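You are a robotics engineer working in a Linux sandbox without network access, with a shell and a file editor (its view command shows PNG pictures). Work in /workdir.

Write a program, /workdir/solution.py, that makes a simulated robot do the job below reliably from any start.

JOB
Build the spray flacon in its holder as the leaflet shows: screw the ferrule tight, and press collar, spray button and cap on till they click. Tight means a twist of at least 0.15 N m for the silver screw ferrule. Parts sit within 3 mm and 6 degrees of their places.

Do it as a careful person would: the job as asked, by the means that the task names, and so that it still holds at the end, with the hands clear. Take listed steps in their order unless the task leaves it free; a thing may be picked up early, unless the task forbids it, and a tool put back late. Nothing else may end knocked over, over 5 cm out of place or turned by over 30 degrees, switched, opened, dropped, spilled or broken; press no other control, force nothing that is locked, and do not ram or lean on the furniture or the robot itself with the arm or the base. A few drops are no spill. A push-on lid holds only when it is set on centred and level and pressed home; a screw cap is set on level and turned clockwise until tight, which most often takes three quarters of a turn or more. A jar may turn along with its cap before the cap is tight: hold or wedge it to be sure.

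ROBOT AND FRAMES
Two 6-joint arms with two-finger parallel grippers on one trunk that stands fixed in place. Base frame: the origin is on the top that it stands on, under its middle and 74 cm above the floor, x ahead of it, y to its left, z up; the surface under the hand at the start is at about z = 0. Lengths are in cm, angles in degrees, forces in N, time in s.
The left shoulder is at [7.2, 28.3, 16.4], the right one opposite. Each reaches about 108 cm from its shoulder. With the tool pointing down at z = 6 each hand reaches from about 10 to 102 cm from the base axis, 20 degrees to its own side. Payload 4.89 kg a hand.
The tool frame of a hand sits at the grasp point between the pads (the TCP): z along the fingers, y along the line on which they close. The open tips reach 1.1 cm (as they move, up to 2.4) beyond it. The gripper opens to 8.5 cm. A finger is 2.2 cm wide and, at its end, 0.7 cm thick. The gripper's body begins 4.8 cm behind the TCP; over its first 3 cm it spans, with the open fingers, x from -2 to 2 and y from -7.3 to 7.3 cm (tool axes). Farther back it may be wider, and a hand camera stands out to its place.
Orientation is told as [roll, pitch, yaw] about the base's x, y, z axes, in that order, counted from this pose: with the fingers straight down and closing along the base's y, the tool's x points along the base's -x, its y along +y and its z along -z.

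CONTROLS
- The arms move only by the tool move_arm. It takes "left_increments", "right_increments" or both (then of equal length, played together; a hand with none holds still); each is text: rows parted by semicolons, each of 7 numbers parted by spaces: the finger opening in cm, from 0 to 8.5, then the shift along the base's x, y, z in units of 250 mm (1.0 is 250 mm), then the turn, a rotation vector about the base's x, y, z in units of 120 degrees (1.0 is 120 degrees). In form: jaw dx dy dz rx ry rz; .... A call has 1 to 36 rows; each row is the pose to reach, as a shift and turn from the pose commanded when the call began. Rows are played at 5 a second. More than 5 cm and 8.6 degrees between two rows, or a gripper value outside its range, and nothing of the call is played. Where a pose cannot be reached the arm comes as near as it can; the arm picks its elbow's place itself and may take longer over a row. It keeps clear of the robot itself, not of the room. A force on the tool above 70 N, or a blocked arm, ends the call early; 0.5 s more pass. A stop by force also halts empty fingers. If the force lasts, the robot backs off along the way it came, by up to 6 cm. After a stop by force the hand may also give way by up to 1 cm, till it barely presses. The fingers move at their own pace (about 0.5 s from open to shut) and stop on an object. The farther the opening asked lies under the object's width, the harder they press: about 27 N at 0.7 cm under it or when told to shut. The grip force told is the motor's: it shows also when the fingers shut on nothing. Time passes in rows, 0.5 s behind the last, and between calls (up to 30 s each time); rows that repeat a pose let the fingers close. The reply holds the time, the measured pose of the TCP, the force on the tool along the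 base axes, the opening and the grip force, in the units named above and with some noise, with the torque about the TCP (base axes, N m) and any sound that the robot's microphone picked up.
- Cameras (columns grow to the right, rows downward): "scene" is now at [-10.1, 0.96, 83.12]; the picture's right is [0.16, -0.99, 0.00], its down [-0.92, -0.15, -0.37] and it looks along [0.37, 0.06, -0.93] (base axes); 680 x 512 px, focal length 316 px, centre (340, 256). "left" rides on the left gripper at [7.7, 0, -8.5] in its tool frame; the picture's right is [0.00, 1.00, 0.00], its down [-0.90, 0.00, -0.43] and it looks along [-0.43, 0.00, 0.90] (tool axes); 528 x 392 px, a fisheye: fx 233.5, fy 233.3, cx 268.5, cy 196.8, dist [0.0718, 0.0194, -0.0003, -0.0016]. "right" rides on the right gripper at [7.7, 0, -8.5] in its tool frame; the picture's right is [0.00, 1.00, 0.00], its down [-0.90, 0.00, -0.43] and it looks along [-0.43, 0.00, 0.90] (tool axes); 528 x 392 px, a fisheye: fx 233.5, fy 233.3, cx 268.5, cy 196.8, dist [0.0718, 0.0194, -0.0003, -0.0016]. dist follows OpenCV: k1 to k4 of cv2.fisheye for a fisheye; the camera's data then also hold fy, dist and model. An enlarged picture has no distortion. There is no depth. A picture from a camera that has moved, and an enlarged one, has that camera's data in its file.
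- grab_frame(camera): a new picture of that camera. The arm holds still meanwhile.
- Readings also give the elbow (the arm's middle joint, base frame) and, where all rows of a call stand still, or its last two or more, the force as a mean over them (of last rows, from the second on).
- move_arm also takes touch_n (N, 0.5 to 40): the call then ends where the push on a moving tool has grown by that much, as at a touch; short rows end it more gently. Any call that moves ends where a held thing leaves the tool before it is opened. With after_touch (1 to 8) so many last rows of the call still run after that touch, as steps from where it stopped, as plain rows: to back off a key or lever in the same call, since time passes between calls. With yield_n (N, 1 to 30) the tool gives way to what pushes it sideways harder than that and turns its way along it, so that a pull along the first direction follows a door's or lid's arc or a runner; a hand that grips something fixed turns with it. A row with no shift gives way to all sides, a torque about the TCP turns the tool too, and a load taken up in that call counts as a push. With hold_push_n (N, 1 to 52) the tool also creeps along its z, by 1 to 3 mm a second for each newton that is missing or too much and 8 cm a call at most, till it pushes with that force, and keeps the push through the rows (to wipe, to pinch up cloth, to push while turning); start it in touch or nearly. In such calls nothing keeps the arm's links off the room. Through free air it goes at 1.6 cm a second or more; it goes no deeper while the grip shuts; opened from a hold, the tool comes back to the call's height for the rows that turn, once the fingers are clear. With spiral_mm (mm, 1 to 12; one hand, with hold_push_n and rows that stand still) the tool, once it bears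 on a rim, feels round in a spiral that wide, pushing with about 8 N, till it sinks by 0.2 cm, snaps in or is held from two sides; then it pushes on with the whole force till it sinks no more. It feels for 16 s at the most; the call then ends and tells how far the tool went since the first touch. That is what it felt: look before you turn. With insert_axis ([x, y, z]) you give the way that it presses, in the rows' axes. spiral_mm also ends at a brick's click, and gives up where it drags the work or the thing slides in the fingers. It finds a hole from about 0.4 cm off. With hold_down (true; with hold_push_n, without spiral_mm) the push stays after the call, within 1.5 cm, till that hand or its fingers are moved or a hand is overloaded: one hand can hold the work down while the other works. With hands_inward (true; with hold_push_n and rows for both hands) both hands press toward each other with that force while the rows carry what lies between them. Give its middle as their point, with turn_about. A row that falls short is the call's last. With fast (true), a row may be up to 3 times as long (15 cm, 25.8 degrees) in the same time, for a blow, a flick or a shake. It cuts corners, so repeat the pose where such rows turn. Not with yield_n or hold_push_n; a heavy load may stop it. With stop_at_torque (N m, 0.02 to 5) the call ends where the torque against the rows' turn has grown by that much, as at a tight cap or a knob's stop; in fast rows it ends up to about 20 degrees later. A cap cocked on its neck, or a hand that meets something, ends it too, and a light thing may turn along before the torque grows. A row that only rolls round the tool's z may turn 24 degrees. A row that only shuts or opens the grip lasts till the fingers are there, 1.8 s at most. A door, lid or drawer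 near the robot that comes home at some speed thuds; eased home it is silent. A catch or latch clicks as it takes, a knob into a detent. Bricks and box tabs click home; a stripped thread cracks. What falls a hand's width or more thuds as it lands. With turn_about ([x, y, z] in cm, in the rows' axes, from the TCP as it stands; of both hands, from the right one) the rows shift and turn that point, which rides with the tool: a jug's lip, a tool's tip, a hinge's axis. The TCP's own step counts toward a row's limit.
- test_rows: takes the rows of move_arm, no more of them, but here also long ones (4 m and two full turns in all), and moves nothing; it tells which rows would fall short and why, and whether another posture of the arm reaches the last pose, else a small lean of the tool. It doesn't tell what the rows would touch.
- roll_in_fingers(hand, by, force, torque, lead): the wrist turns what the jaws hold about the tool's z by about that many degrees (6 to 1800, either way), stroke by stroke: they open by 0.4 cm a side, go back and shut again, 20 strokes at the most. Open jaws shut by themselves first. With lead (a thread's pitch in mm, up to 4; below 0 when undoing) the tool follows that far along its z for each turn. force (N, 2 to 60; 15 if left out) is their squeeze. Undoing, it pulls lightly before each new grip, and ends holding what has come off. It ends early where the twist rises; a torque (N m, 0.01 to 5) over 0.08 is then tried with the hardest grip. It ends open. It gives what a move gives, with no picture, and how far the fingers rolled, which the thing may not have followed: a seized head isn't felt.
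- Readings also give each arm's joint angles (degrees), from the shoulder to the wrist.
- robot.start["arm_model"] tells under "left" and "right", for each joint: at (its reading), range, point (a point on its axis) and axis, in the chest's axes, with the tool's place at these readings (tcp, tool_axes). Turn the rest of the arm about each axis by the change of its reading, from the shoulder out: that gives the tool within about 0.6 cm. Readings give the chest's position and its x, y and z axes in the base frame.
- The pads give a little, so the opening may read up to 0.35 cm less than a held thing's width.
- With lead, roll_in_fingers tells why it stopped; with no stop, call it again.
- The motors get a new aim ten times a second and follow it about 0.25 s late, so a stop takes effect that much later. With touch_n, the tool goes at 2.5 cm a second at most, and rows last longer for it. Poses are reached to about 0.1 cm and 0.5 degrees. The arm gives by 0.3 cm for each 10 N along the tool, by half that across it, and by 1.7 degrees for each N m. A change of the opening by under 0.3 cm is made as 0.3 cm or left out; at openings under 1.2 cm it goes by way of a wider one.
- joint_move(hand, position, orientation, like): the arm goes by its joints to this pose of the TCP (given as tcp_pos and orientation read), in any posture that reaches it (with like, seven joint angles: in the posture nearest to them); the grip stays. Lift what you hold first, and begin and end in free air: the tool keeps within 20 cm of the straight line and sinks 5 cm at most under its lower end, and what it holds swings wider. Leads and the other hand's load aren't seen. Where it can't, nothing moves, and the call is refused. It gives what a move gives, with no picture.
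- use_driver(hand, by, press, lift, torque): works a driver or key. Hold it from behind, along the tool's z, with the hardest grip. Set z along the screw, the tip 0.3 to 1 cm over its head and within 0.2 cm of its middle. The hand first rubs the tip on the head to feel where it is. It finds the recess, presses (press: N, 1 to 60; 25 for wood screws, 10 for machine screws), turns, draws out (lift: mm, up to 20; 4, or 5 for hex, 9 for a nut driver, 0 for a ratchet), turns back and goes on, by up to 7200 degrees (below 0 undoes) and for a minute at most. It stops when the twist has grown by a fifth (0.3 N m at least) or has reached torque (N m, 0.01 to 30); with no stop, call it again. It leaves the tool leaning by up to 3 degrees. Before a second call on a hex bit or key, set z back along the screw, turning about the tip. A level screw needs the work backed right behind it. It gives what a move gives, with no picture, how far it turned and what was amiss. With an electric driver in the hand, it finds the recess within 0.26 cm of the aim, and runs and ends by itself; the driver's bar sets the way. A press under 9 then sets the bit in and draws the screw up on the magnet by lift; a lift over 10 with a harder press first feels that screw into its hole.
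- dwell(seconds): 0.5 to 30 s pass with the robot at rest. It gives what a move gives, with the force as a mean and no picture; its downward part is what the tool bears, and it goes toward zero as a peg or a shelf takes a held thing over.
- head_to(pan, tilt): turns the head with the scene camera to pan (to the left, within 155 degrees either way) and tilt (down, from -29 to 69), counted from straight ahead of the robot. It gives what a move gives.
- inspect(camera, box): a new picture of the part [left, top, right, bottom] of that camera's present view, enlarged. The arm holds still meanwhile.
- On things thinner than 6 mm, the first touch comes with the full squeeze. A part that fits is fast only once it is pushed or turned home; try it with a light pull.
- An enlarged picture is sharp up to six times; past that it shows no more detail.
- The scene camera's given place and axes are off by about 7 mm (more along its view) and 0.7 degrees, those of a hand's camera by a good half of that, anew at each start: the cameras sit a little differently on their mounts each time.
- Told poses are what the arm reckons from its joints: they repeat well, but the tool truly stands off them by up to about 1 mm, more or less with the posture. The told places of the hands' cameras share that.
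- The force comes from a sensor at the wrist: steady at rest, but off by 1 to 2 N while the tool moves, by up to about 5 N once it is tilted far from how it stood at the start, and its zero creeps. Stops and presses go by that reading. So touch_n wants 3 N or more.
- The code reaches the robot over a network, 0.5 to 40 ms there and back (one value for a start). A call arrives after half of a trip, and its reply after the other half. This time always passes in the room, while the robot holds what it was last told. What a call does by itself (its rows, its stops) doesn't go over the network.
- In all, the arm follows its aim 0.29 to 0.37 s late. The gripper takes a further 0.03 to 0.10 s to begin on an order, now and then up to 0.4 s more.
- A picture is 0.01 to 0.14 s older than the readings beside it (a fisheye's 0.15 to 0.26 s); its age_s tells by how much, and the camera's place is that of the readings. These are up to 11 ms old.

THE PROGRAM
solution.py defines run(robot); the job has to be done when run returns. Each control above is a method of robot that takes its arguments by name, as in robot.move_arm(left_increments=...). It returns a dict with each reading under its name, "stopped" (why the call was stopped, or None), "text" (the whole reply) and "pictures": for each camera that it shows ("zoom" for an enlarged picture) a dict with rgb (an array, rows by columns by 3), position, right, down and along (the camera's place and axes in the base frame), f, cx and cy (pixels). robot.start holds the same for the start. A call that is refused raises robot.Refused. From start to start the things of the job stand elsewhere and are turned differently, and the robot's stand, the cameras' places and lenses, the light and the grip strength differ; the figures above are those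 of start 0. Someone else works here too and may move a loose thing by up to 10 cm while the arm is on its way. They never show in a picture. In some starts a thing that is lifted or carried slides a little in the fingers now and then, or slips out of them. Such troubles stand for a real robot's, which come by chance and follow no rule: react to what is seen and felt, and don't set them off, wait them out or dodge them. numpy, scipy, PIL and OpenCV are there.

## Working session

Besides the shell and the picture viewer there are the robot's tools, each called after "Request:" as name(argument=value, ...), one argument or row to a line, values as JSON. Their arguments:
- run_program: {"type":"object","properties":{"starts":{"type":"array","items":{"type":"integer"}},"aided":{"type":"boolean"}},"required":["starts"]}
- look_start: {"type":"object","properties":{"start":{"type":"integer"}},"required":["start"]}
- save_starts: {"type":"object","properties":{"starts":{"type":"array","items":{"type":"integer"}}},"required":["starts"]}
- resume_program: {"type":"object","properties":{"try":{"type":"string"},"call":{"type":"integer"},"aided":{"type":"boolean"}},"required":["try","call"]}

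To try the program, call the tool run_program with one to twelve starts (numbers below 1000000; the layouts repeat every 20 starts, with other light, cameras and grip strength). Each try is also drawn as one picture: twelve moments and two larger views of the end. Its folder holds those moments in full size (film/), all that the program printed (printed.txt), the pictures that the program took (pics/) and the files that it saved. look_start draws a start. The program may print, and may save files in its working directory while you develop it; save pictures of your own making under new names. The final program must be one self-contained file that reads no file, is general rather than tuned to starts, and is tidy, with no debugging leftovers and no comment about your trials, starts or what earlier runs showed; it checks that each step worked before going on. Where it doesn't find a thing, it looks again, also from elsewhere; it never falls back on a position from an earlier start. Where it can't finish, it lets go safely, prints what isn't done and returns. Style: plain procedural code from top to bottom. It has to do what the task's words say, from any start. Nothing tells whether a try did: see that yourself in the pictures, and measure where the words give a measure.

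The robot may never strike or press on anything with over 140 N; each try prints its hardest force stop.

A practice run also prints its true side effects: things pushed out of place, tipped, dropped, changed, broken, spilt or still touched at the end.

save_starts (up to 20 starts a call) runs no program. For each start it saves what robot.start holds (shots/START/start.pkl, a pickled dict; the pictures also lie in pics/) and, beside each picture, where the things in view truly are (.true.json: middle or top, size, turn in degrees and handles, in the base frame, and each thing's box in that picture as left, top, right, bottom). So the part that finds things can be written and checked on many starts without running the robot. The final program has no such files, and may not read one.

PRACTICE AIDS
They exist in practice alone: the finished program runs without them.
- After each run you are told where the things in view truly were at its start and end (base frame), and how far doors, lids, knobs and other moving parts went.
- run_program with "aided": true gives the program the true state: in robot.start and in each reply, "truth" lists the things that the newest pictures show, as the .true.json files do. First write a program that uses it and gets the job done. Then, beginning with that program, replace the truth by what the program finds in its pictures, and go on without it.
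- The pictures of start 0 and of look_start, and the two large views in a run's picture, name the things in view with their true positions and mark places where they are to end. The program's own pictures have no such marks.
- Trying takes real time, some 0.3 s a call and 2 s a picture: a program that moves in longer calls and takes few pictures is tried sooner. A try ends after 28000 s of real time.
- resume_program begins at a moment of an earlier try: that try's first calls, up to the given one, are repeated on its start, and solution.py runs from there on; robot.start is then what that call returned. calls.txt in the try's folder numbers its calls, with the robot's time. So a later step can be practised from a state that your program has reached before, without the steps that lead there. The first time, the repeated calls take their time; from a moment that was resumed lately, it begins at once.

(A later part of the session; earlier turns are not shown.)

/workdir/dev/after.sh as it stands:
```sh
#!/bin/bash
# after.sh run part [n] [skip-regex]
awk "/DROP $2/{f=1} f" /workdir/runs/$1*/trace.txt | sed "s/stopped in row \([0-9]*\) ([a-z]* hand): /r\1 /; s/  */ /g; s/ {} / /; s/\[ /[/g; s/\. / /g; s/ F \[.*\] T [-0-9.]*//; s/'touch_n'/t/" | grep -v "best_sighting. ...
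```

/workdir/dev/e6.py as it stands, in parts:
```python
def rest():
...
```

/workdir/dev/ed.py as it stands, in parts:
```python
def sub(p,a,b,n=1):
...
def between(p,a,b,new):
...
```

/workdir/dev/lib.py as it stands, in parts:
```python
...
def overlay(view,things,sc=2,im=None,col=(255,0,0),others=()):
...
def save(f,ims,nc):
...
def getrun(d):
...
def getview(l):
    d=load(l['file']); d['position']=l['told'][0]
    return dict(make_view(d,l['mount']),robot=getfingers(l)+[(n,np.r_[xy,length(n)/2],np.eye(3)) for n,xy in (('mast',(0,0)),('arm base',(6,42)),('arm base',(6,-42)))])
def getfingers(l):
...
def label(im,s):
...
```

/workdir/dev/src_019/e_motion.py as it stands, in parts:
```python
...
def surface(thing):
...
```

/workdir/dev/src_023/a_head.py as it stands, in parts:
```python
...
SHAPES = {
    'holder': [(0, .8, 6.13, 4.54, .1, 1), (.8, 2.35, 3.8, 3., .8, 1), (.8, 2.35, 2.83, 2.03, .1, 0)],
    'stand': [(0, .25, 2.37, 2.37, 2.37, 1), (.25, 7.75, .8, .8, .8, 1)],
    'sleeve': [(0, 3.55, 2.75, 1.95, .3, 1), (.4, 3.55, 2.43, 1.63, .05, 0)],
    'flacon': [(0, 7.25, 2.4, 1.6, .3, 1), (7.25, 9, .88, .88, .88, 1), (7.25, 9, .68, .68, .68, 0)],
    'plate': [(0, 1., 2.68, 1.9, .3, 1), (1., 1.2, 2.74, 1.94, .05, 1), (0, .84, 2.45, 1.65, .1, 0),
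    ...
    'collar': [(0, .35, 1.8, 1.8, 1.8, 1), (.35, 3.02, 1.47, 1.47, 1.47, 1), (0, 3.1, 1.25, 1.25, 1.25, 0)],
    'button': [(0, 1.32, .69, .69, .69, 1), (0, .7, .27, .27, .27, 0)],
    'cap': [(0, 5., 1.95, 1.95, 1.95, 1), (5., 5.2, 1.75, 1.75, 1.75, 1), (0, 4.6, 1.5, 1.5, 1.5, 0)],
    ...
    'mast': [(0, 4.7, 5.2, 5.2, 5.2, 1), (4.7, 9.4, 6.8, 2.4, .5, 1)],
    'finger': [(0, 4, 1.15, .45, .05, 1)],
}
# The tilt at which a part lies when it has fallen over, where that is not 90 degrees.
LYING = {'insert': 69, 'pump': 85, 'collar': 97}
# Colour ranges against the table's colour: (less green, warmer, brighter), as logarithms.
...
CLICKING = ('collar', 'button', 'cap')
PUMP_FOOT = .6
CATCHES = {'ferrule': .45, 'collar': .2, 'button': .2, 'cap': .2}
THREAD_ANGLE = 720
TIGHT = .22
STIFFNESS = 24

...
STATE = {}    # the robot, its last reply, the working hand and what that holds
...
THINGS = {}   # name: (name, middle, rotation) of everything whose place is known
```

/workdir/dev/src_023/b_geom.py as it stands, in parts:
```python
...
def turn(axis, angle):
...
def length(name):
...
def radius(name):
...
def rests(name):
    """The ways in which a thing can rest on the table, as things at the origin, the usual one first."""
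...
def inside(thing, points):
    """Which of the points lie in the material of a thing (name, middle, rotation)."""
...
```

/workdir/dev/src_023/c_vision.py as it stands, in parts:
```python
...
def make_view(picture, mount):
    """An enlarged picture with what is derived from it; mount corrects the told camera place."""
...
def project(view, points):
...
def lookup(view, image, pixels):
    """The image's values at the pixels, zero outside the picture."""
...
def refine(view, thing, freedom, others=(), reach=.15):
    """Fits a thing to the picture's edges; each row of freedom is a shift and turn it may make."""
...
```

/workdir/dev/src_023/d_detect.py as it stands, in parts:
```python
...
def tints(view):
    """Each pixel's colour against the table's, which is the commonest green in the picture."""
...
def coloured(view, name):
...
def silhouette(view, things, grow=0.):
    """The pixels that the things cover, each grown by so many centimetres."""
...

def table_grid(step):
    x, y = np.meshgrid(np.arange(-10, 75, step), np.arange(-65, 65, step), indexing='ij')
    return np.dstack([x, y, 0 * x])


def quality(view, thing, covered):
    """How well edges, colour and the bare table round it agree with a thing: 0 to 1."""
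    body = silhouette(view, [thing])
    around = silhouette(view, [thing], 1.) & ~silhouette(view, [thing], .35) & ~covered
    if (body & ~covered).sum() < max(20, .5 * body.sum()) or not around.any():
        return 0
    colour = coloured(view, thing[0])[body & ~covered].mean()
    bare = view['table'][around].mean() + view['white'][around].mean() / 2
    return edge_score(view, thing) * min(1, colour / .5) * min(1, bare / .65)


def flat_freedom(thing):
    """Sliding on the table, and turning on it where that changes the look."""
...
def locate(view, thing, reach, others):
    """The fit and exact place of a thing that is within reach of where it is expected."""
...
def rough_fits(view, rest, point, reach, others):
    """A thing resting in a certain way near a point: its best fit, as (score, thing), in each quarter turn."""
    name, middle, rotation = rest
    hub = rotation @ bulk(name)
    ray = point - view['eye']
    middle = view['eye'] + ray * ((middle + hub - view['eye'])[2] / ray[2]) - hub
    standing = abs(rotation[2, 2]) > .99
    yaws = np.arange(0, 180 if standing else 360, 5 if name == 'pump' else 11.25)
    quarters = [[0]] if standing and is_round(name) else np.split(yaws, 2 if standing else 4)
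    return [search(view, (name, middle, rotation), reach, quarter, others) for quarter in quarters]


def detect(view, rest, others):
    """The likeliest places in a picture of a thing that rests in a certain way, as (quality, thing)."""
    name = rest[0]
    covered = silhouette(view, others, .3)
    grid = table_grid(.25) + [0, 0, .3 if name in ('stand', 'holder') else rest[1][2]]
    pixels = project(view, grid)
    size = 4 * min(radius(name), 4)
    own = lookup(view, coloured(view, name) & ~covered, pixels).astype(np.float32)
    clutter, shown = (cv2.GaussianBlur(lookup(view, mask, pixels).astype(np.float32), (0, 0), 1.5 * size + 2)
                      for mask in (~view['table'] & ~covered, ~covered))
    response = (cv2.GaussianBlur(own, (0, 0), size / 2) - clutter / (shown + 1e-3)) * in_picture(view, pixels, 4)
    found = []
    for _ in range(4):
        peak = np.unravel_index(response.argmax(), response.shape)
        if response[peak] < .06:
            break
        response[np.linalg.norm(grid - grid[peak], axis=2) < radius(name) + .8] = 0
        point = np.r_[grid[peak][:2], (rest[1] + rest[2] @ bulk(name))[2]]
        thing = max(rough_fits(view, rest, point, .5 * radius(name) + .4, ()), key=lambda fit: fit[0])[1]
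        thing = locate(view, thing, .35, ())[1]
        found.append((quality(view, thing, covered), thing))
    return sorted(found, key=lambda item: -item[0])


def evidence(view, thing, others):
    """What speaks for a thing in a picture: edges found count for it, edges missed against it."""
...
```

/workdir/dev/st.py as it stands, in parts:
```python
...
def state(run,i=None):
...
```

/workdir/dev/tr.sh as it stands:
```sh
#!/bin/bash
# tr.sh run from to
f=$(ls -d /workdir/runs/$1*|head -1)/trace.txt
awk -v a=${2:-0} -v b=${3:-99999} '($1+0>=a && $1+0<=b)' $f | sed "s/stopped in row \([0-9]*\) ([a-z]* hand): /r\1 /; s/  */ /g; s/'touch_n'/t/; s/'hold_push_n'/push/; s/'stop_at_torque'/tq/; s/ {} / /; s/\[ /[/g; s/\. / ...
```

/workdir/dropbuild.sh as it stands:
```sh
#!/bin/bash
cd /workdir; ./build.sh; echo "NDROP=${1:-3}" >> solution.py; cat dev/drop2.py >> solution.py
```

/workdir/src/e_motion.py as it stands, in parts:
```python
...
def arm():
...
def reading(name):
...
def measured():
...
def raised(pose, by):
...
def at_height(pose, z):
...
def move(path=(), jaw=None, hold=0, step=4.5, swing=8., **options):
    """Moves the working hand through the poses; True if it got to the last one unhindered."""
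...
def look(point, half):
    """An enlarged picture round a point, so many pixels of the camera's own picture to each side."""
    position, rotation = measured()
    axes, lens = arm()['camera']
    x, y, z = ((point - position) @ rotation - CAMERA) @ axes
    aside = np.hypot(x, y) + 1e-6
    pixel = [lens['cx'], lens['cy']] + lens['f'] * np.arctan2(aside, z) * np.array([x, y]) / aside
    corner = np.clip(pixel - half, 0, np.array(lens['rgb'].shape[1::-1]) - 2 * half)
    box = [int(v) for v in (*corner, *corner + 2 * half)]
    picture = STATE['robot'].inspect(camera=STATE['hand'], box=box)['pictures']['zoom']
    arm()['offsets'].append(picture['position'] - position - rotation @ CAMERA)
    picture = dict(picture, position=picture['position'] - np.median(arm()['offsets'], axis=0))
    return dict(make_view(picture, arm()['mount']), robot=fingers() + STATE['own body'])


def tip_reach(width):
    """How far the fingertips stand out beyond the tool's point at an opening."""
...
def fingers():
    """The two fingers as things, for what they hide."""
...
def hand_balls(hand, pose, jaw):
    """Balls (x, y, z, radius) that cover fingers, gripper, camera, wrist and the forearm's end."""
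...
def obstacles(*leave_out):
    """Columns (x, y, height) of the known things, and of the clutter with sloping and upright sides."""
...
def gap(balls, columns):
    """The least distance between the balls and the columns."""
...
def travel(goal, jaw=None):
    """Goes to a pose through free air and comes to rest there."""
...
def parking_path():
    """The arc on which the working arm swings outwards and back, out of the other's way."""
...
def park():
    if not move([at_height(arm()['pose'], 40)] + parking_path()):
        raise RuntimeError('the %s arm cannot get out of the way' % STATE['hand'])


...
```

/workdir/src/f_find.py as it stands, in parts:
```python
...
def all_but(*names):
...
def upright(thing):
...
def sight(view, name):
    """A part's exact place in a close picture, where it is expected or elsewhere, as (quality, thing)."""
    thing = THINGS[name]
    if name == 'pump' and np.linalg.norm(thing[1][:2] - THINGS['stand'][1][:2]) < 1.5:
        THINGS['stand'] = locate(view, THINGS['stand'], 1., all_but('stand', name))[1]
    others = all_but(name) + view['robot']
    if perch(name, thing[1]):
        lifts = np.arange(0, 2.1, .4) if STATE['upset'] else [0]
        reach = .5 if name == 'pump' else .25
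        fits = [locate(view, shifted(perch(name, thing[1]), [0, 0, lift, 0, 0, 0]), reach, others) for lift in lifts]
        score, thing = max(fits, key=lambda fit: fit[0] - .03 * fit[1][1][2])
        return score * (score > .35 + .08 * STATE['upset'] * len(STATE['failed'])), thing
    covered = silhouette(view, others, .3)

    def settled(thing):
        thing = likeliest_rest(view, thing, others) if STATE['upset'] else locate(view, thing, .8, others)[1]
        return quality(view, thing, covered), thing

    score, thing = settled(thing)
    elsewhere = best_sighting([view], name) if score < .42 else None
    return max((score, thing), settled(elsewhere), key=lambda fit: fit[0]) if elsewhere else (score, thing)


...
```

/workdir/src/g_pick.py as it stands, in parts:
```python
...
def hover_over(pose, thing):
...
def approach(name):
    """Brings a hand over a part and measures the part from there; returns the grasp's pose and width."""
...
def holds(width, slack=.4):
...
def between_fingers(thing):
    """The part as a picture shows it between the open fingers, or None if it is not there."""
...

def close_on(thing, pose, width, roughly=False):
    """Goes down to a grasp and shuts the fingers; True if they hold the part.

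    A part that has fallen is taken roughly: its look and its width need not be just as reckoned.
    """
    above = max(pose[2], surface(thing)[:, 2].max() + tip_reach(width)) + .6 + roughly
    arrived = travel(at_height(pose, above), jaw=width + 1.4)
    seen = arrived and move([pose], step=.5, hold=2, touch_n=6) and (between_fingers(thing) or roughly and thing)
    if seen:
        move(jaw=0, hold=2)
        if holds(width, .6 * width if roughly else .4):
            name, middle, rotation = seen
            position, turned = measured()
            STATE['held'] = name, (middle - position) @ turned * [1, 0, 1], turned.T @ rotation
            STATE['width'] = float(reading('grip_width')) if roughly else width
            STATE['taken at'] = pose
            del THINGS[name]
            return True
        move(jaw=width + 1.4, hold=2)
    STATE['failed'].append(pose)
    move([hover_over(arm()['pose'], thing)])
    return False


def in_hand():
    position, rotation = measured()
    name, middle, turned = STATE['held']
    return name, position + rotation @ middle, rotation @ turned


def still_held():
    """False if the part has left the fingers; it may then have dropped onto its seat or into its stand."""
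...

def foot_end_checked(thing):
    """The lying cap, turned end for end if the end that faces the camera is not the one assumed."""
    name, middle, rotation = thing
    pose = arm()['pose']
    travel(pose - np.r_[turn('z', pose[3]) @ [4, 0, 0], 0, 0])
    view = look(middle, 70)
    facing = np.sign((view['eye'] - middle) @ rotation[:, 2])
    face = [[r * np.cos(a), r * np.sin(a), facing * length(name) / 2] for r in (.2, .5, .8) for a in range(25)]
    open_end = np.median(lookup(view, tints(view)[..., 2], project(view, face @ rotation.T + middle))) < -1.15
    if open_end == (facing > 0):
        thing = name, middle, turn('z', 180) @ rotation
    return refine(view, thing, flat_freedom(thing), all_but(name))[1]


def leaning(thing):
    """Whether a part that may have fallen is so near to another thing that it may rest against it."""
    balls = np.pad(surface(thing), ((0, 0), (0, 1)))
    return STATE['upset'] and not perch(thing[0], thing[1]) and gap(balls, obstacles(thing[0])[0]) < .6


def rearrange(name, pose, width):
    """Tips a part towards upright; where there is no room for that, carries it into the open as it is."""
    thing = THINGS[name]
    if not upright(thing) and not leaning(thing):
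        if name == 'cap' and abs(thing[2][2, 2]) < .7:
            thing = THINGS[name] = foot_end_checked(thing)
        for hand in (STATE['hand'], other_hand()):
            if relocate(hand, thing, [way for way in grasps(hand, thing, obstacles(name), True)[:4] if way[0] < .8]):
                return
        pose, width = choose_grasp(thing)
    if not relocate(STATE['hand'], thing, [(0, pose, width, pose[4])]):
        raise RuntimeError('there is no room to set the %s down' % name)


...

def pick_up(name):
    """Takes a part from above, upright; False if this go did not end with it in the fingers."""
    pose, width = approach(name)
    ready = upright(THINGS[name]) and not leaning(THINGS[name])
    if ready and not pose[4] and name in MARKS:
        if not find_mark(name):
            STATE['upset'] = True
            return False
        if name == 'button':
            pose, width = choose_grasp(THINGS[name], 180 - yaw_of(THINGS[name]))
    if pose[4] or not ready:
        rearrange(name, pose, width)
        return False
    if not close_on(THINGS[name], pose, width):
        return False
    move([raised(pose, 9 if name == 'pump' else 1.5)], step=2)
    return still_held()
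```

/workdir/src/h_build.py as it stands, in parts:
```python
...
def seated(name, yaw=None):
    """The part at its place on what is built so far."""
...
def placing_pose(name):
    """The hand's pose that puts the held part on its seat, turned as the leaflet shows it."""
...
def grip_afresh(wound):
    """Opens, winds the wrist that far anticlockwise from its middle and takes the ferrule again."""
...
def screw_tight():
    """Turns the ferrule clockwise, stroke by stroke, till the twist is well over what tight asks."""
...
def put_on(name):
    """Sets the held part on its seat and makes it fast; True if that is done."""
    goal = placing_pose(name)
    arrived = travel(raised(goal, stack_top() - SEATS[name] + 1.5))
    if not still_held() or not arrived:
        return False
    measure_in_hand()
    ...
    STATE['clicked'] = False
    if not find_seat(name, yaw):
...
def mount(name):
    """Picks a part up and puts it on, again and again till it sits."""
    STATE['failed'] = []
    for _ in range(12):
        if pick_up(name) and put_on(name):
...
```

View /workdir/pics/show.png

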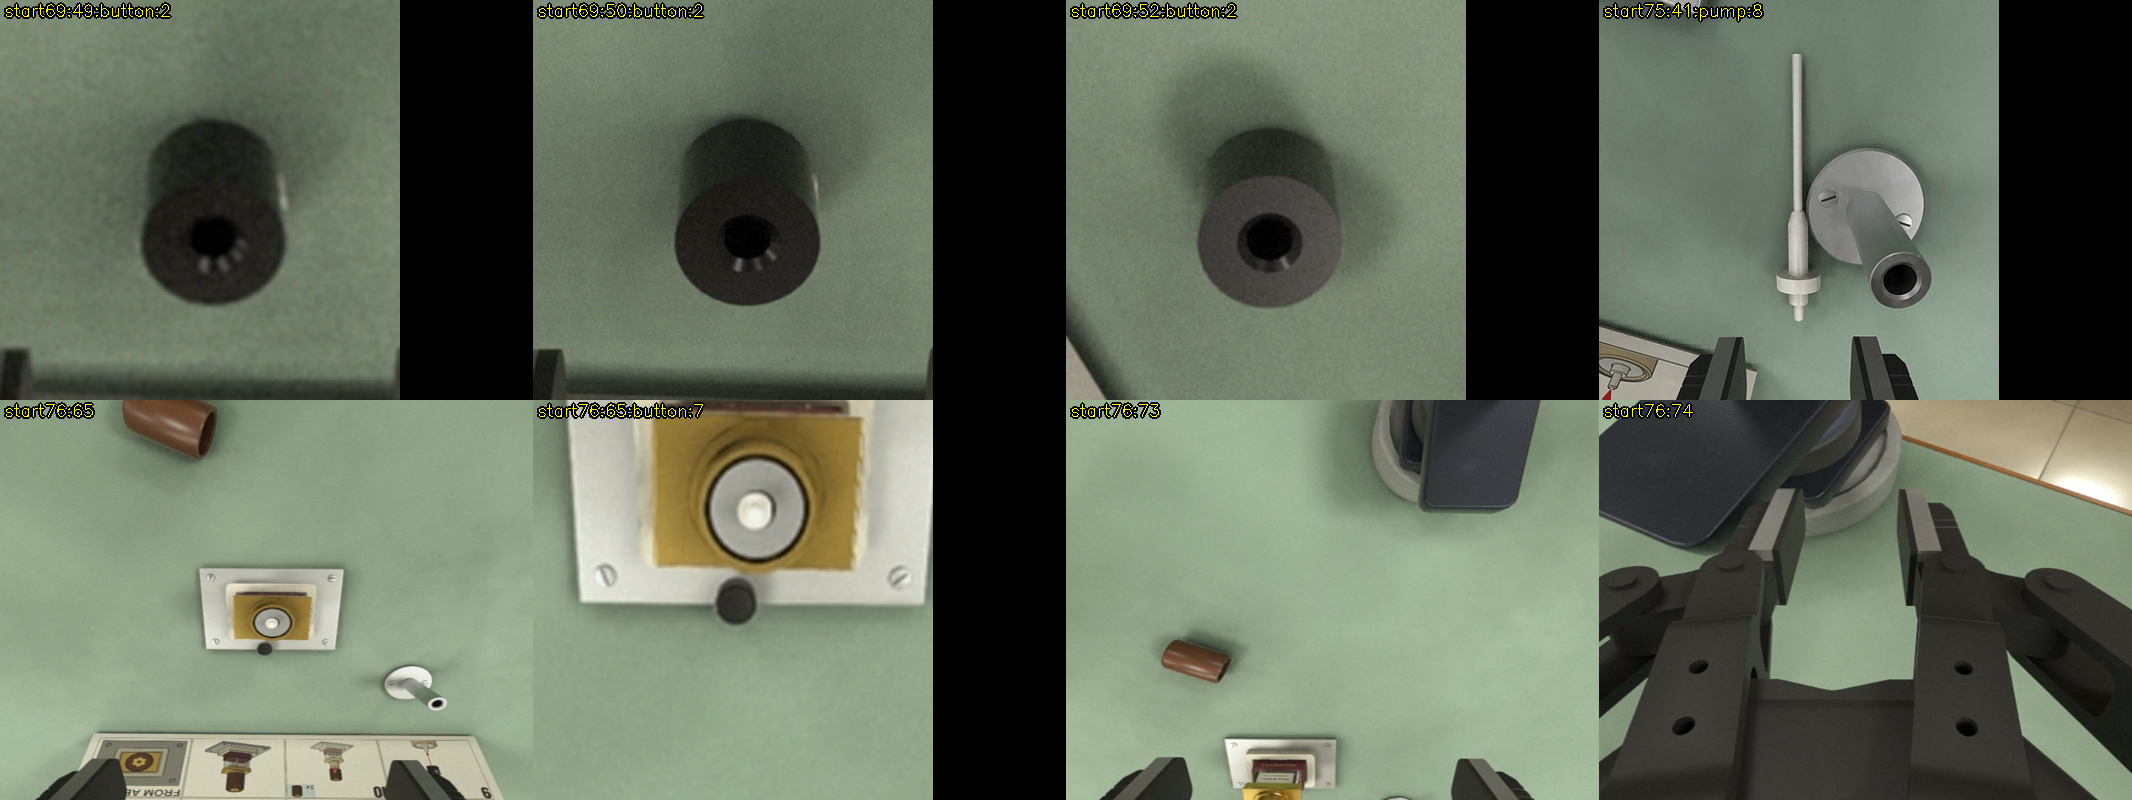

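```bash
cd /workdir && dev/after.sh 025_start77 flacon 36 " mv .*[0-9]\] \[[^S]*$" 200; python - <<'E'
exec(open('/workdir/dev/lib.py').read())
L=getrun('025_start69')
for i in (49,50,52):
    v=getview(L[i]); t=L[i]['things']['button']
    for R in (np.eye(3),turn('x',180)):
        s,f=locate(v,('button',t[1],R),.3,()); print(i,round(s,2),round(evidence(v,f,()),3),end=' | ')
    print([np.round(np.mean([lookup(v,v['root'].mean(2),project(v,f[1]+[r*np.cos(a),r*np.sin(a),.66])) for a in range(25)]),1) for r in np.arange(0,.6,.05)])
E
```

```text
 135.2 DROP flacon@[25.27 7.2 10.32] y68.3 t0.4
The flacon has slipped out of the fingers.
 138.2 put_on (flacon) -> False
 141.9 look #18 overviews
 141.9 best_sighting ((view), flacon) -> flacon@[30.59 5.42 2.4 ] y70.5 t90.0
 141.9 search_for (flacon) -> None
 141.9 choose_grasp (flacon@[30.59 5.42 2.4 ] y70.5 t90.0) -> ([30.52 5.22 3.51 70.51 0 ], 3.20)
 148.2 look #19 approach ('square flacon', [32.9, 4.2, 2.1], 90)
 148.2 best_sighting ((view), flacon) -> flacon@[34.54 3.16 2.4 ] y-29.2 t90.0
 148.2 sight (view, flacon) -> (0.36, flacon@[36.2 2.53 1.6 ] y151.5 t90.0)
 158.8 look #20 approach ('square flacon', [32.9, 4.2, 2.1], 90)
 158.8 sight (view, flacon) -> (0.42, flacon@[31.3 5.04 1.6 ] y-27.8 t90.0)
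 158.8 choose_grasp (flacon@[31.3 5.04 1.6 ] y-27.8 t90.0) -> ([31.11 5.14 2.51 152.25 0 ], 4.80)
 163.4 look #21 approach ('square flacon', [32.9, 4.2, 2.1], 90)
 163.4 sight (view, flacon) -> (0.21, flacon@[29.49 3.93 1.6 ] y53.1 t90.0)
 163.4 unreachable right [31.11 5.14 8.7 -87.75 0 ]
 171.4 look #22 approach ('square flacon', [32.9, 4.2, 2.1], 90)
 171.4 sight (view, flacon) -> (0.35, flacon@[32.99 4.23 1.6 ] y152.1 t90.0)
 171.4 choose_grasp (flacon@[32.99 4.23 1.6 ] y152.1 t90.0) -> ([33.18 4.13 2.51 -27.93 0 ], 4.80)
 179.1 look #23 approach ('square flacon', [32.9, 4.2, 2.1], 90)
 179.1 best_sighting ((view), flacon) -> flacon@[43.51 2.76 2.4 ] y-96.0 t90.0
 179.1 sight (view, flacon) -> (0.28, flacon@[33.2 4.45 1.6 ] y152.2 t90.0)
 191.2 look #24 approach ('square flacon', [32.9, 4.2, 2.1], 90)
 191.2 sight (view, flacon) -> (0.27, flacon@[31.17 5.52 1.6 ] y-27.6 t90.0)
 191.2 leaning (flacon@[33.2 4.45 1.6 ] y152.2 t90.0) -> True
 208.7 relocate (right, flacon@[33.2 4.45 1.6 ] y152.2 t90.0, ((0, [33.39 4.35 2.51 -27.76 0 ], 4.80, 0.00))) -> True
 208.7 pick_up (flacon) -> False
 208.7 unreachable right [33.39 4.35 2.51 152.24 0 ]
 208.7 unreachable right [32.99 4.56 2.65 152.24 30 ]
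 208.7 choose_grasp (flacon@[33.2 4.45 1.6 ] y152.2 t90.0) -> ([33.05 4.53 2.65 -27.76 -25 ], 4.80)
 211.3 look #25 approach ('square flacon', [32.9, 4.2, 2.1], 90)
 211.3 sight (view, flacon) -> (0.25, flacon@[33.33 4.38 1.6 ] y152.4 t90.0)
 221.6 look #26 approach ('square flacon', [32.9, 4.2, 2.1], 90)
 221.6 sight (view, flacon) -> (0.31, flacon@[31.21 5.54 1.6 ] y-27.9 t90.0)
 221.6 choose_grasp (flacon@[31.21 5.54 1.6 ] y-27.9 t90.0) -> ([31.02 5.64 2.51 152.06 0 ], 4.80)
 229.5 look #27 approach ('square flacon', [32.9, 4.2, 2.1], 90)
49 0.86 0.671 | 49 0.65 0.532 | [np.float32(3.2), np.float32(3.2), np.float32(3.3), np.float32(3.7), np.float32(5.1), np.float32(5.9), np.float32(6.3), np.float32(6.4), np.float32(6.4), np.float32(6.4), np.float32(6.4), np.float32(6.5)]
50 0.89 0.717 | 50 0.69 0.597 | [np.float32(3.2), np.float32(3.5), np.float32(3.4), np.float32(3.4), np.float32(4.5), np.float32(5.7), np.float32(6.0), np.float32(6.4), np.float32(6.4), np.float32(6.4), np.float32(6.4), np.float32(6.3)]
52 0.87 0.72 | 52 0.73 0.701 | [np.float32(3.9), np.float32(3.4), np.float32(3.5), np.float32(3.5), np.float32(4.3), np.float32(6.1), np.float32(6.8), np.float32(8.8), np.float32(8.9), np.float32(8.9), np.float32(8.9), np.float32(8.8)]
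```

```bash
cd /workdir && python dev/show.py 025_start77:19:flacon:8 025_start77:20:flacon:8 025_start77:22:flacon:8 025_start77:24:flacon:8; dev/tr.sh 025_start77 192 209 180 | grep mv
```

```text
 206.2 mv r [33.39 4.35 6.91 -27.76 0] [33.34, 4.35, 6.91] [-0.1, -0.2, -27.7] F [-0.3, -0.1, 0.1] T 0.02 w 6.23 0.2 
 207.9 mv r [33.39 4.35 2.51 -27.76 0] {t: 6} STOP [33.47, 4.35, 5.07] [0.0, -0.1, -27.8] F [-0.2, -1.4, 0.2] T -0.03 w 6.23 0.0 ['r6 TOUCH; ']
 208.7 mv r [33.39 4.35 8.7 -27.76 0] [33.44, 4.35, 8.75] [-0.1, -0.2, -27.7] F [0.7, -0.1, -0.8] T -0.03 w 6.23 0.0 
```

View /workdir/pics/show.png

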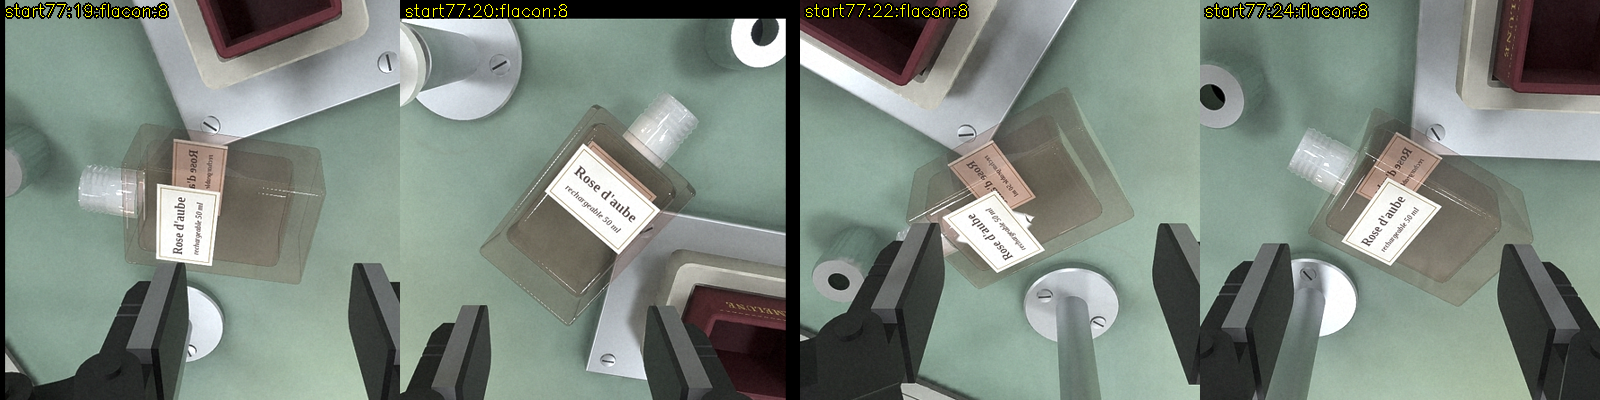

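```bash
cd /workdir && cat > dev/t36.py <<'E'
exec(open('/workdir/dev/lib.py').read())
cases=[('025_start69',49),('025_start69',50),('025_start69',52),('025_start69',53)]
for d in sorted(glob.glob('/workdir/runs/02[2345]*')):
    run=d.split('/')[-1]; L=getrun(run)
    for i,l in enumerate(L):
        if l['who']=='approach' and 'button' in l['things'] and l['built'][-1:]==['collar']:
            tr=[t for t in l['truth'] if 'button' in t['name']]
            if tr and tr[0]['centre'][2]<1 and np.linalg.norm(l['things']['button'][1]-tr[0]['centre'])<1 and (run,i) not in cases and not(run=='025_start69' and i>49): cases.append((run,i))
base=SHAPES['button'][0]
for run,i in cases:
    l=getrun(run)[i]; v=getview(l); t=l['things']['button']; tr=[t for t in l['truth'] if 'button' in t['name']][0]
    print(run,i,tr['tilt'],tr['yaw'],end=': ')
    for r in (.27,.21):
        SHAPES['button']=[base,(0,.7,r,r,r,0)]
        out=[]
        for R in (t[2],t[2]@turn('x',180)):
            s,f=locate(v,('button',t[1],R),.4,()); out.append(round(evidence(v,f,()),2))
        print(r,out,end=' ')
    n,m,R=f; face=np.sign((v['eye']-m)@R[:,2]); c=(v['eye']-m)@R[:,2]/np.linalg.norm(v['eye']-m)
    b=[np.median(lookup(v,v['root'].mean(2),project(v,np.array([[r*np.cos(a),r*np.sin(a),face*.66] for a in range(25)])@R.T+m))) for r in (.1,.5)]
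    print('ratio %.2f cos %.2f'%(b[0]/b[1],abs(c)))
for d in sorted(glob.glob('/workdir/runs/02[345]*')):
    run=d.split('/')[-1]; L=getrun(run)
    for i,l in [(i,l) for i,l in enumerate(L) if l['who']=='foot_end_checked'][:2]:
        v=getview(l); n,m,R=l['things']['cap']; face=np.sign((v['eye']-m)@R[:,2])
        b=[np.median(lookup(v,v['root'].mean(2),project(v,np.array([[r*np.cos(a),r*np.sin(a),face*2.6] for a in range(25)])@R.T+m))) for r in (.3,.6,1.7)]
        print(run,i,'assumed open' if face<0 else 'assumed top',np.round(b,1),'%.2f'%(b[1]/b[2]))
E
python dev/t36.py
```

```text
025_start69 49 180 5.0: 0.27 [0.67, 0.53] 0.21 [0.67, 0.7] ratio 0.50 cos 0.88
025_start69 50 180 5.0: 0.27 [0.72, 0.6] 0.21 [0.72, 0.76] ratio 0.51 cos 0.88
025_start69 52 180 5.0: 0.27 [0.72, 0.7] 0.21 [0.72, 0.8] ratio 0.38 cos 0.92
025_start69 53 180 5.0: 0.27 [0.73, 0.83] 0.21 [0.73, 0.8] ratio 0.25 cos 0.92
022_start55 48 0 152.0: 0.27 [0.66, 0.55] 0.21 [0.66, 0.58] ratio 0.96 cos 0.88
022_start55 55 0 -105.0: 0.27 [0.7, 0.58] 0.21 [0.7, 0.62] ratio 1.01 cos 0.88
023_start54 48 0 -161.0: 0.27 [0.64, 0.53] 0.21 [0.64, 0.56] ratio 1.00 cos 0.89
023_start57 51 0 150.0: 0.27 [0.71, 0.6] 0.21 [0.71, 0.64] ratio 1.00 cos 0.89
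023_start57 56 0 150.0: 0.27 [0.7, 0.58] 0.21 [0.7, 0.62] ratio 1.06 cos 0.89
023_start57 63 90 44.0: 0.27 [0.34, 0.26] 0.21 [0.34, 0.24] ratio 0.88 cos 0.46
023_start57 65 90 31.0: 0.27 [0.17, 0.18] 0.21 [0.17, 0.19] ratio 0.92 cos 0.49
023_start57 66 90 31.0: 0.27 [0.54, 0.58] 0.21 [0.55, 0.58] ratio 1.01 cos 0.47
023_start57 68 90 30.0: 0.27 [0.54, 0.48] 0.21 [0.54, 0.48] ratio 0.99 cos 0.48
023_start57 70 0 -56.0: 0.27 [0.66, 0.55] 0.21 [0.66, 0.6] ratio 1.03 cos 0.88
023_start58 44 0 -116.0: 0.27 [0.74, 0.66] 0.21 [0.74, 0.68] ratio 0.99 cos 0.86
024_start73 40 0 150.0: 0.27 [0.72, 0.58] 0.21 [0.72, 0.6] ratio 1.06 cos 0.88
024_start78 42 0 -116.0: 0.27 [0.7, 0.56] 0.21 [0.7, 0.62] ratio 1.05 cos 0.90
024_start79 40 0 -136.0: 0.27 [-0.14, -0.21] 0.21 [-0.14, -0.18] ratio 1.04 cos 0.88
024_start79 41 0 -136.0: 0.27 [0.64, 0.58] 0.21 [0.64, 0.61] ratio 1.06 cos 0.90
024_start82 40 0 -22.0: 0.27 [0.69, 0.64] 0.21 [0.69, 0.64] ratio 1.08 cos 0.89
024_start83 40 0 131.0: 0.27 [0.69, 0.57] 0.21 [0.69, 0.58] ratio 1.03 cos 0.88
024_start85 43 0 43.0: 0.27 [0.75, 0.65] 0.21 [0.75, 0.67] ratio 1.01 cos 0.89
025_start61 54 0 -46.0: 0.27 [0.74, 0.64] 0.21 [0.74, 0.67] ratio 1.00 cos 0.88
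025_start61 59 0 -46.0: 0.27 [0.67, 0.59] 0.21 [0.67, 0.61] ratio 0.98 cos 0.88
025_start64 48 0 41.0: 0.27 [0.66, 0.55] 0.21 [0.66, 0.57] ratio 1.02 cos 0.89
025_start64 53 0 41.0: 0.27 [0.7, 0.59] 0.21 [0.7, 0.63] ratio 0.99 cos 0.89
025_start69 45 0 -165.0: 0.27 [0.63, 0.57] 0.21 [0.63, 0.59] ratio 1.05 cos 0.88
025_start74 49 0 -161.0: 0.27 [0.68, 0.56] 0.21 [0.68, 0.61] ratio 0.99 cos 0.89
025_start76 61 0 100.0: 0.27 [0.69, 0.57] 0.21 [0.69, 0.6] ratio 0.99 cos 0.90
023_start54 55 assumed top [ 9.  11.3  7.7] 1.46
023_start57 79 assumed open [5.4 5.2 7.2] 0.72
023_start57 82 assumed open [4.9 4.8 6.7] 0.71
024_start73 49 assumed open [11.  11.1  7. ] 1.58
024_start78 49 assumed top [4.3 4.3 6.4] 0.67
024_start79 52 assumed open [5.1 5.1 7.7] 0.66
024_start82 46 assumed top [4.3 4.3 6.5] 0.66
024_start82 49 assumed open [4.6 4.6 6.7] 0.69
024_start83 49 assumed open [11.2 11.2  7.5] 1.50
024_start85 53 assumed open [4.6 4.6 7.4] 0.62
024_start85 56 assumed open [4.6 4.5 7.2] 0.63
025_start61 66 assumed top [ 8.1 11.1  7.3] 1.52
025_start61 69 assumed top [ 7.8 11.1  7.4] 1.50
025_start64 61 assumed top [ 9.  11.6  8. ] 1.45
025_start64 72 assumed open [5.7 5.8 6.9] 0.83
025_start74 57 assumed top [ 8.  12.2  8.2] 1.50
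```

```bash
cd /workdir && cat > dev/t37.py <<'E'
exec(open('/workdir/dev/lib.py').read())
ims=[]
L=getrun('025_start76')
for i,l in enumerate(L):
    if l['who']=='overviews' and i>60 and l['tool'][0][0]<23 and abs(l['tool'][0][1])<10 and len(ims)<3:
        v=getview(l); t=[x for x in v['robot'] if x[0]=='mast']
        im=overlay(v,t,1); u=project(v,np.array([4.78,5.68,.68])); cv2.circle(im,tuple(u.astype(int).tolist()),8,(255,255,0),1)
        ims.append(label(im[:330],str(i)+str(v['eye'].round(0))))
save('/workdir/pics/t37.png',ims,3)
E
python dev/t37.py
```

```text
(no output)
```

View /workdir/pics/t37.png

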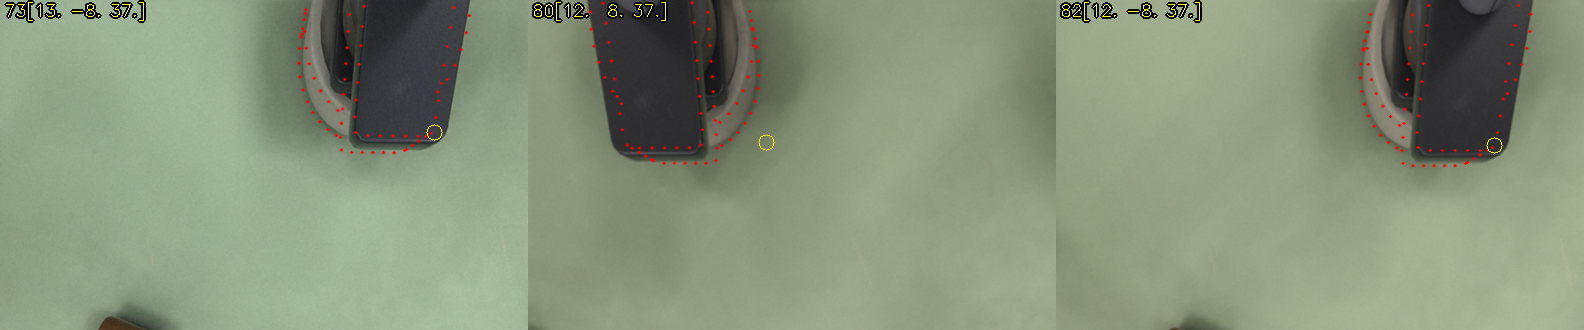

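```bash
cd /workdir && cat > /tmp/e1.py <<'E'
exec(open('dev/ed.py').read())
# shapes
sub('src/a_head.py',"(0, .7, .27, .27, .27, 0)","(0, .7, .22, .22, .22, 0)")
sub('src/a_head.py',"""    'finger': [(0, 4, 1.15, .45, .05, 1)],
""","""    'finger': [(0, 4, 1.15, .45, .05, 1)],
    'palm': [(0, 5, 2, 7, .05, 1)],
    'socket': [(0, 2.35, 3.8, 3., .8, 1)],
""")
sub('src/a_head.py',"PUMP_FOOT = .6\n","PUMP_FOOT = .6\nLEDGE = .8\n# For parts with one open end: the radius at which that end is dark, and how dark against its rim.\nOPEN_ENDS = {'button': (.1, .78), 'cap': (.6, 1.1)}\n")
sub('src/e_motion.py',"""    return dict(make_view(picture, arm()['mount']), robot=fingers() + STATE['own body'])""",
"""    palm = 'palm', position - 4.5 * rotation[:, 2], rotation
    return dict(make_view(picture, arm()['mount']), robot=[palm, *fingers(), *STATE['own body']])""")
sub('src/e_motion.py',"""    if not move([at_height(arm()['pose'], 40)] + parking_path()):""","""    move([at_height(arm()['pose'], 40)])
    if not move(parking_path()):""")
# ledge
sub('src/d_detect.py','''def table_grid(step):''','''def hidden(view, others):
    """The pixels that other things cover, except where something has fallen on the holder's base plate."""
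    covered = silhouette(view, others, .3)
    if STATE['upset']:
        _, middle, rotation = THINGS['holder']
        above = [('socket', middle, rotation)] + [thing for thing in others if thing[0] != 'holder']
        ledge = silhouette(view, [THINGS['holder']], .3) & ~silhouette(view, above, .15)
        if ledge.any():
            covered &= ~ledge | np.all(abs(tints(view) - np.median(tints(view)[ledge], axis=0)) < (.05, .07, .35), axis=2)
    return covered


def floor(point):
    """The height of what a fallen part rests on at a point: the table or the holder's base plate."""
    return LEDGE * (STATE['upset'] and inside(THINGS['holder'], np.r_[point[:2], LEDGE / 2]))


def table_grid(step):''')
sub('src/d_detect.py',"""    if (body & ~covered).sum() < max(20, .5 * body.sum()) or not around.any():
        return 0
    colour = coloured(view, thing[0])[body & ~covered].mean()
    bare = view['table'][around].mean() + view['white'][around].mean() / 2
""","""    if (body & ~covered).sum() < max(20, .5 * body.sum()):
        return 0
    colour = coloured(view, thing[0])[body & ~covered].mean()
    bare = 1 if floor(thing[1]) else (view['table'][around].sum() + view['white'][around].sum() / 2) / (around.sum() + 1)
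""")
sub('src/d_detect.py',"""    middle = view['eye'] + ray * ((middle + hub - view['eye'])[2] / ray[2]) - hub""",
"""    middle = view['eye'] + ray * (((middle + hub - view['eye'])[2] + floor(point)) / ray[2]) - hub""")
sub('src/d_detect.py',"""    name = rest[0]
    covered = silhouette(view, others, .3)""","""    name = rest[0]
    covered = hidden(view, others)""")
sub('src/f_find.py',"    covered = silhouette(view, others, .3)","    covered = hidden(view, others)")
# rough grasp
between('src/g_pick.py','def close_on','def in_hand','''def close_on(thing, pose, width, roughly=False):
    """Goes down to a grasp and shuts the fingers; True if they hold the part.

    A part that has fallen is taken roughly: with a wider opening, and from where a fingertip lands beside it.
    """
    columns = obstacles(thing[0])[0]
    jaw = next((width + slack for slack in (3, 2.2)
                if roughly and gap(hand_balls(STATE['hand'], raised(pose, LEDGE), width + slack), columns) > .2), width + 1.4)
    above = max(pose[2], surface(thing)[:, 2].max() + tip_reach(width)) + .6 + roughly
    seen = None
    if travel(at_height(pose, above), jaw):
        if move([pose], step=.5, hold=2, touch_n=6):
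            seen = between_fingers(thing) or roughly and thing
        elif roughly and arm()['pose'][2] < pose[2] + LEDGE:
            seen = move([raised(arm()['pose'], .15)]) and thing
    if seen:
        move(jaw=0, hold=2)
        if holds(width, .6 * width if roughly else .4):
            name, middle, rotation = seen
            position, turned = measured()
            STATE.update(held=(name, (middle - position) @ turned * [1, 0, 1], turned.T @ rotation), taken_at=pose,
                         width=float(reading('grip_width')) if roughly else width, failed=[])
            del THINGS[name]
            return True
        move(jaw=jaw, hold=2)
    STATE['failed'].append(pose)
    move([hover_over(arm()['pose'], thing)])
    return False


''')
sub('src/h_build.py',"STATE['taken at']","STATE['taken_at']")
sub('src/h_build.py',"    STATE['failed'] = []\n","")
between('src/g_pick.py','def foot_end_checked','def leaning','''def open_end_checked(thing):
    """The button or cap, turned end for end if the end that faces the camera is not the one assumed."""
    name, middle, rotation = thing
    pose = arm()['pose']
    if abs(rotation[2, 2]) < .7:
        travel(pose - np.r_[turn('z', pose[3]) @ [4, 0, 0], 0, 0])
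    view = look(middle, 70)
    facing = np.sign((view['eye'] - middle) @ rotation[:, 2])
    ring = np.c_[np.cos(range(25)), np.sin(range(25)), np.zeros(25)]
    bore, ratio = OPEN_ENDS[name]
    inner, rim = (np.median(lookup(view, view['root'].mean(2), project(view, face @ rotation.T + middle)))
                  for r in (bore, .85 * radius(name)) for face in [r * ring + [0, 0, facing * length(name) / 2]])
    if (inner < ratio * rim) == (facing > 0):
        thing = name, middle, rotation @ turn('x', 180)
    return refine(view, thing, flat_freedom(thing), all_but(name))[1]


''')
sub('src/g_pick.py',"""        if name == 'cap' and abs(thing[2][2, 2]) < .7:
            thing = THINGS[name] = foot_end_checked(thing)
""","")
sub('src/g_pick.py',"""    pose, width = approach(name)
    ready =""","""    pose, width = approach(name)
    if name in OPEN_ENDS and (STATE['upset'] or not upright(THINGS[name])):
        THINGS[name] = open_end_checked(THINGS[name])
    ready =""")
sub('src/g_pick.py',"""    move([raised(pose, 9 if name == 'pump' else 1.5)], step=2)
    return still_held()""","""    if not on_thread():
        move([raised(pose, 9 if name == 'pump' else 1.5)], step=2)
    return still_held()""")
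sub('src/g_pick.py',"""def pick_up(name):""","""def on_thread():
    \"\"\"Whether the held part is the ferrule on the neck, which would take the flacon along if it were lifted.\"\"\"
    name, middle, _ = in_hand()
    return name == 'ferrule' and np.linalg.norm(middle - seated(name)[1]) < .9


def pick_up(name):""")
sub('src/h_build.py',"""    goal = placing_pose(name)
    arrived""","""    if on_thread():
        return grip_afresh(150) and screw_tight()
    goal = placing_pose(name)
    arrived""")
sub('build.sh',"'foot_end_checked'","'open_end_checked'")
sub('dev/lib.py',"robot=getfingers(l)+","robot=[('palm',l['tool'][0]-4.5*l['tool'][1][:,2],l['tool'][1])]+getfingers(l)+")
E
python /tmp/e1.py; cat > dev/t38.py <<'E'
exec(open('/workdir/dev/st.py').read())
L=state('025_start76',65); STATE['upset']=True
ims=[]
for i in (65,66,67,68,69):
    v=getview(L[i]); t0=time.time()
    o=all_but('button')+v['robot']
    f=sorted([x for r in rests('button') for x in detect(v,r,o)],key=lambda x:-x[0])[:3]
    print(i,[(round(s,2),t[1].round(1),round(t[2][2,2])) for s,t in f],round(time.time()-t0))
    im=v['rgb'].copy(); h=hidden(v,o); im[h]=im[h]*[1,.5,1]
    if i<68: ims.append(overlay(v,[t for s,t in f[:1]],1,im))
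save('/workdir/pics/t38.png',ims,3)
E
python dev/t38.py
```

```text
65 [(0.96, array([ 42.3, -14. ,   1.5]), 1), (0.76, array([ 42.3, -14. ,   1.5]), -1), (0.47, array([ 42.3, -14. ,   1.5]), 0)] 1
66 [(0.88, array([ 42.3, -14. ,   1.5]), 1), (0.68, array([ 42.3, -14. ,   1.5]), -1), (0.52, array([ 42.3, -14. ,   1.5]), 0)] 1
67 [(np.float64(0.12), array([  8. , -35.5,   0.7]), 0), (np.float64(0.12), array([  9.8, -36.1,   0.7]), 0), (0.11, array([ 11.5, -38.2,   0.7]), 0)] 1
68 [(0.76, array([ 42.4, -14.2,   1.5]), 0), (0.75, array([ 42.4, -14. ,   1.5]), 1), (0.61, array([ 42.4, -14. ,   1.5]), -1)] 1
69 [(0.37, array([40.9, -9. ,  1.5]), 0), (0.36, array([ 34. , -16.9,   1.5]), 1), (np.float64(0.36), array([51.9, 26.9,  0.7]), 0)] 1
```

View /workdir/pics/t38.png

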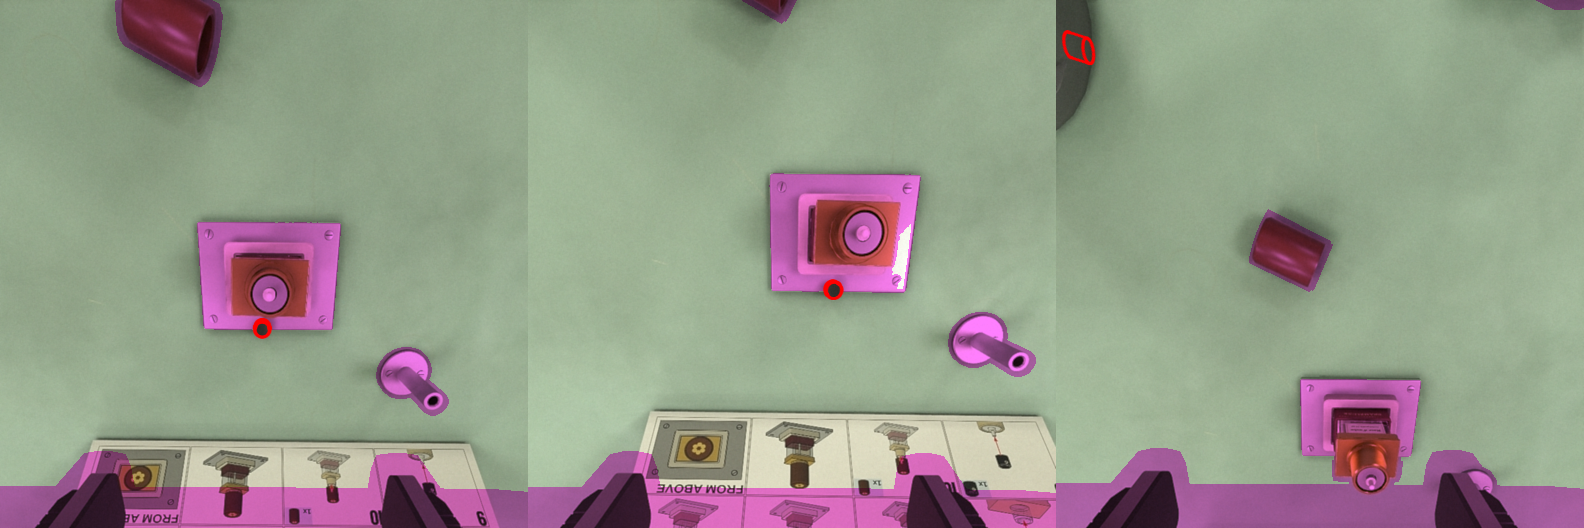

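```bash
cd /workdir && cat > /tmp/e1.py <<'E'
exec(open('dev/ed.py').read())
sub('src/a_head.py',"'palm': [(0, 5, 2, 7, .05, 1)]","'palm': [(0, 4, 1.6, 7, .05, 1)]")
sub('src/e_motion.py',"position - 4.5 * rotation[:, 2]","position - 5 * rotation[:, 2]")
sub('dev/lib.py',"-4.5*l","-5*l")
sub('src/d_detect.py',"bare = 1 if floor","bare = .5 if floor")
sub('dev/drop2.py',"% 1000)","% 1000 + SEED)")
E
python /tmp/e1.py; cat > dropbuild.sh <<'E'
#!/bin/bash
cd /workdir; ./build.sh; echo "NDROP=${1:-3}; SEED=${2:-0}" >> solution.py; cat dev/drop2.py >> solution.py
E
./dropbuild.sh 3 0
```

```text
1598 solution.py
```

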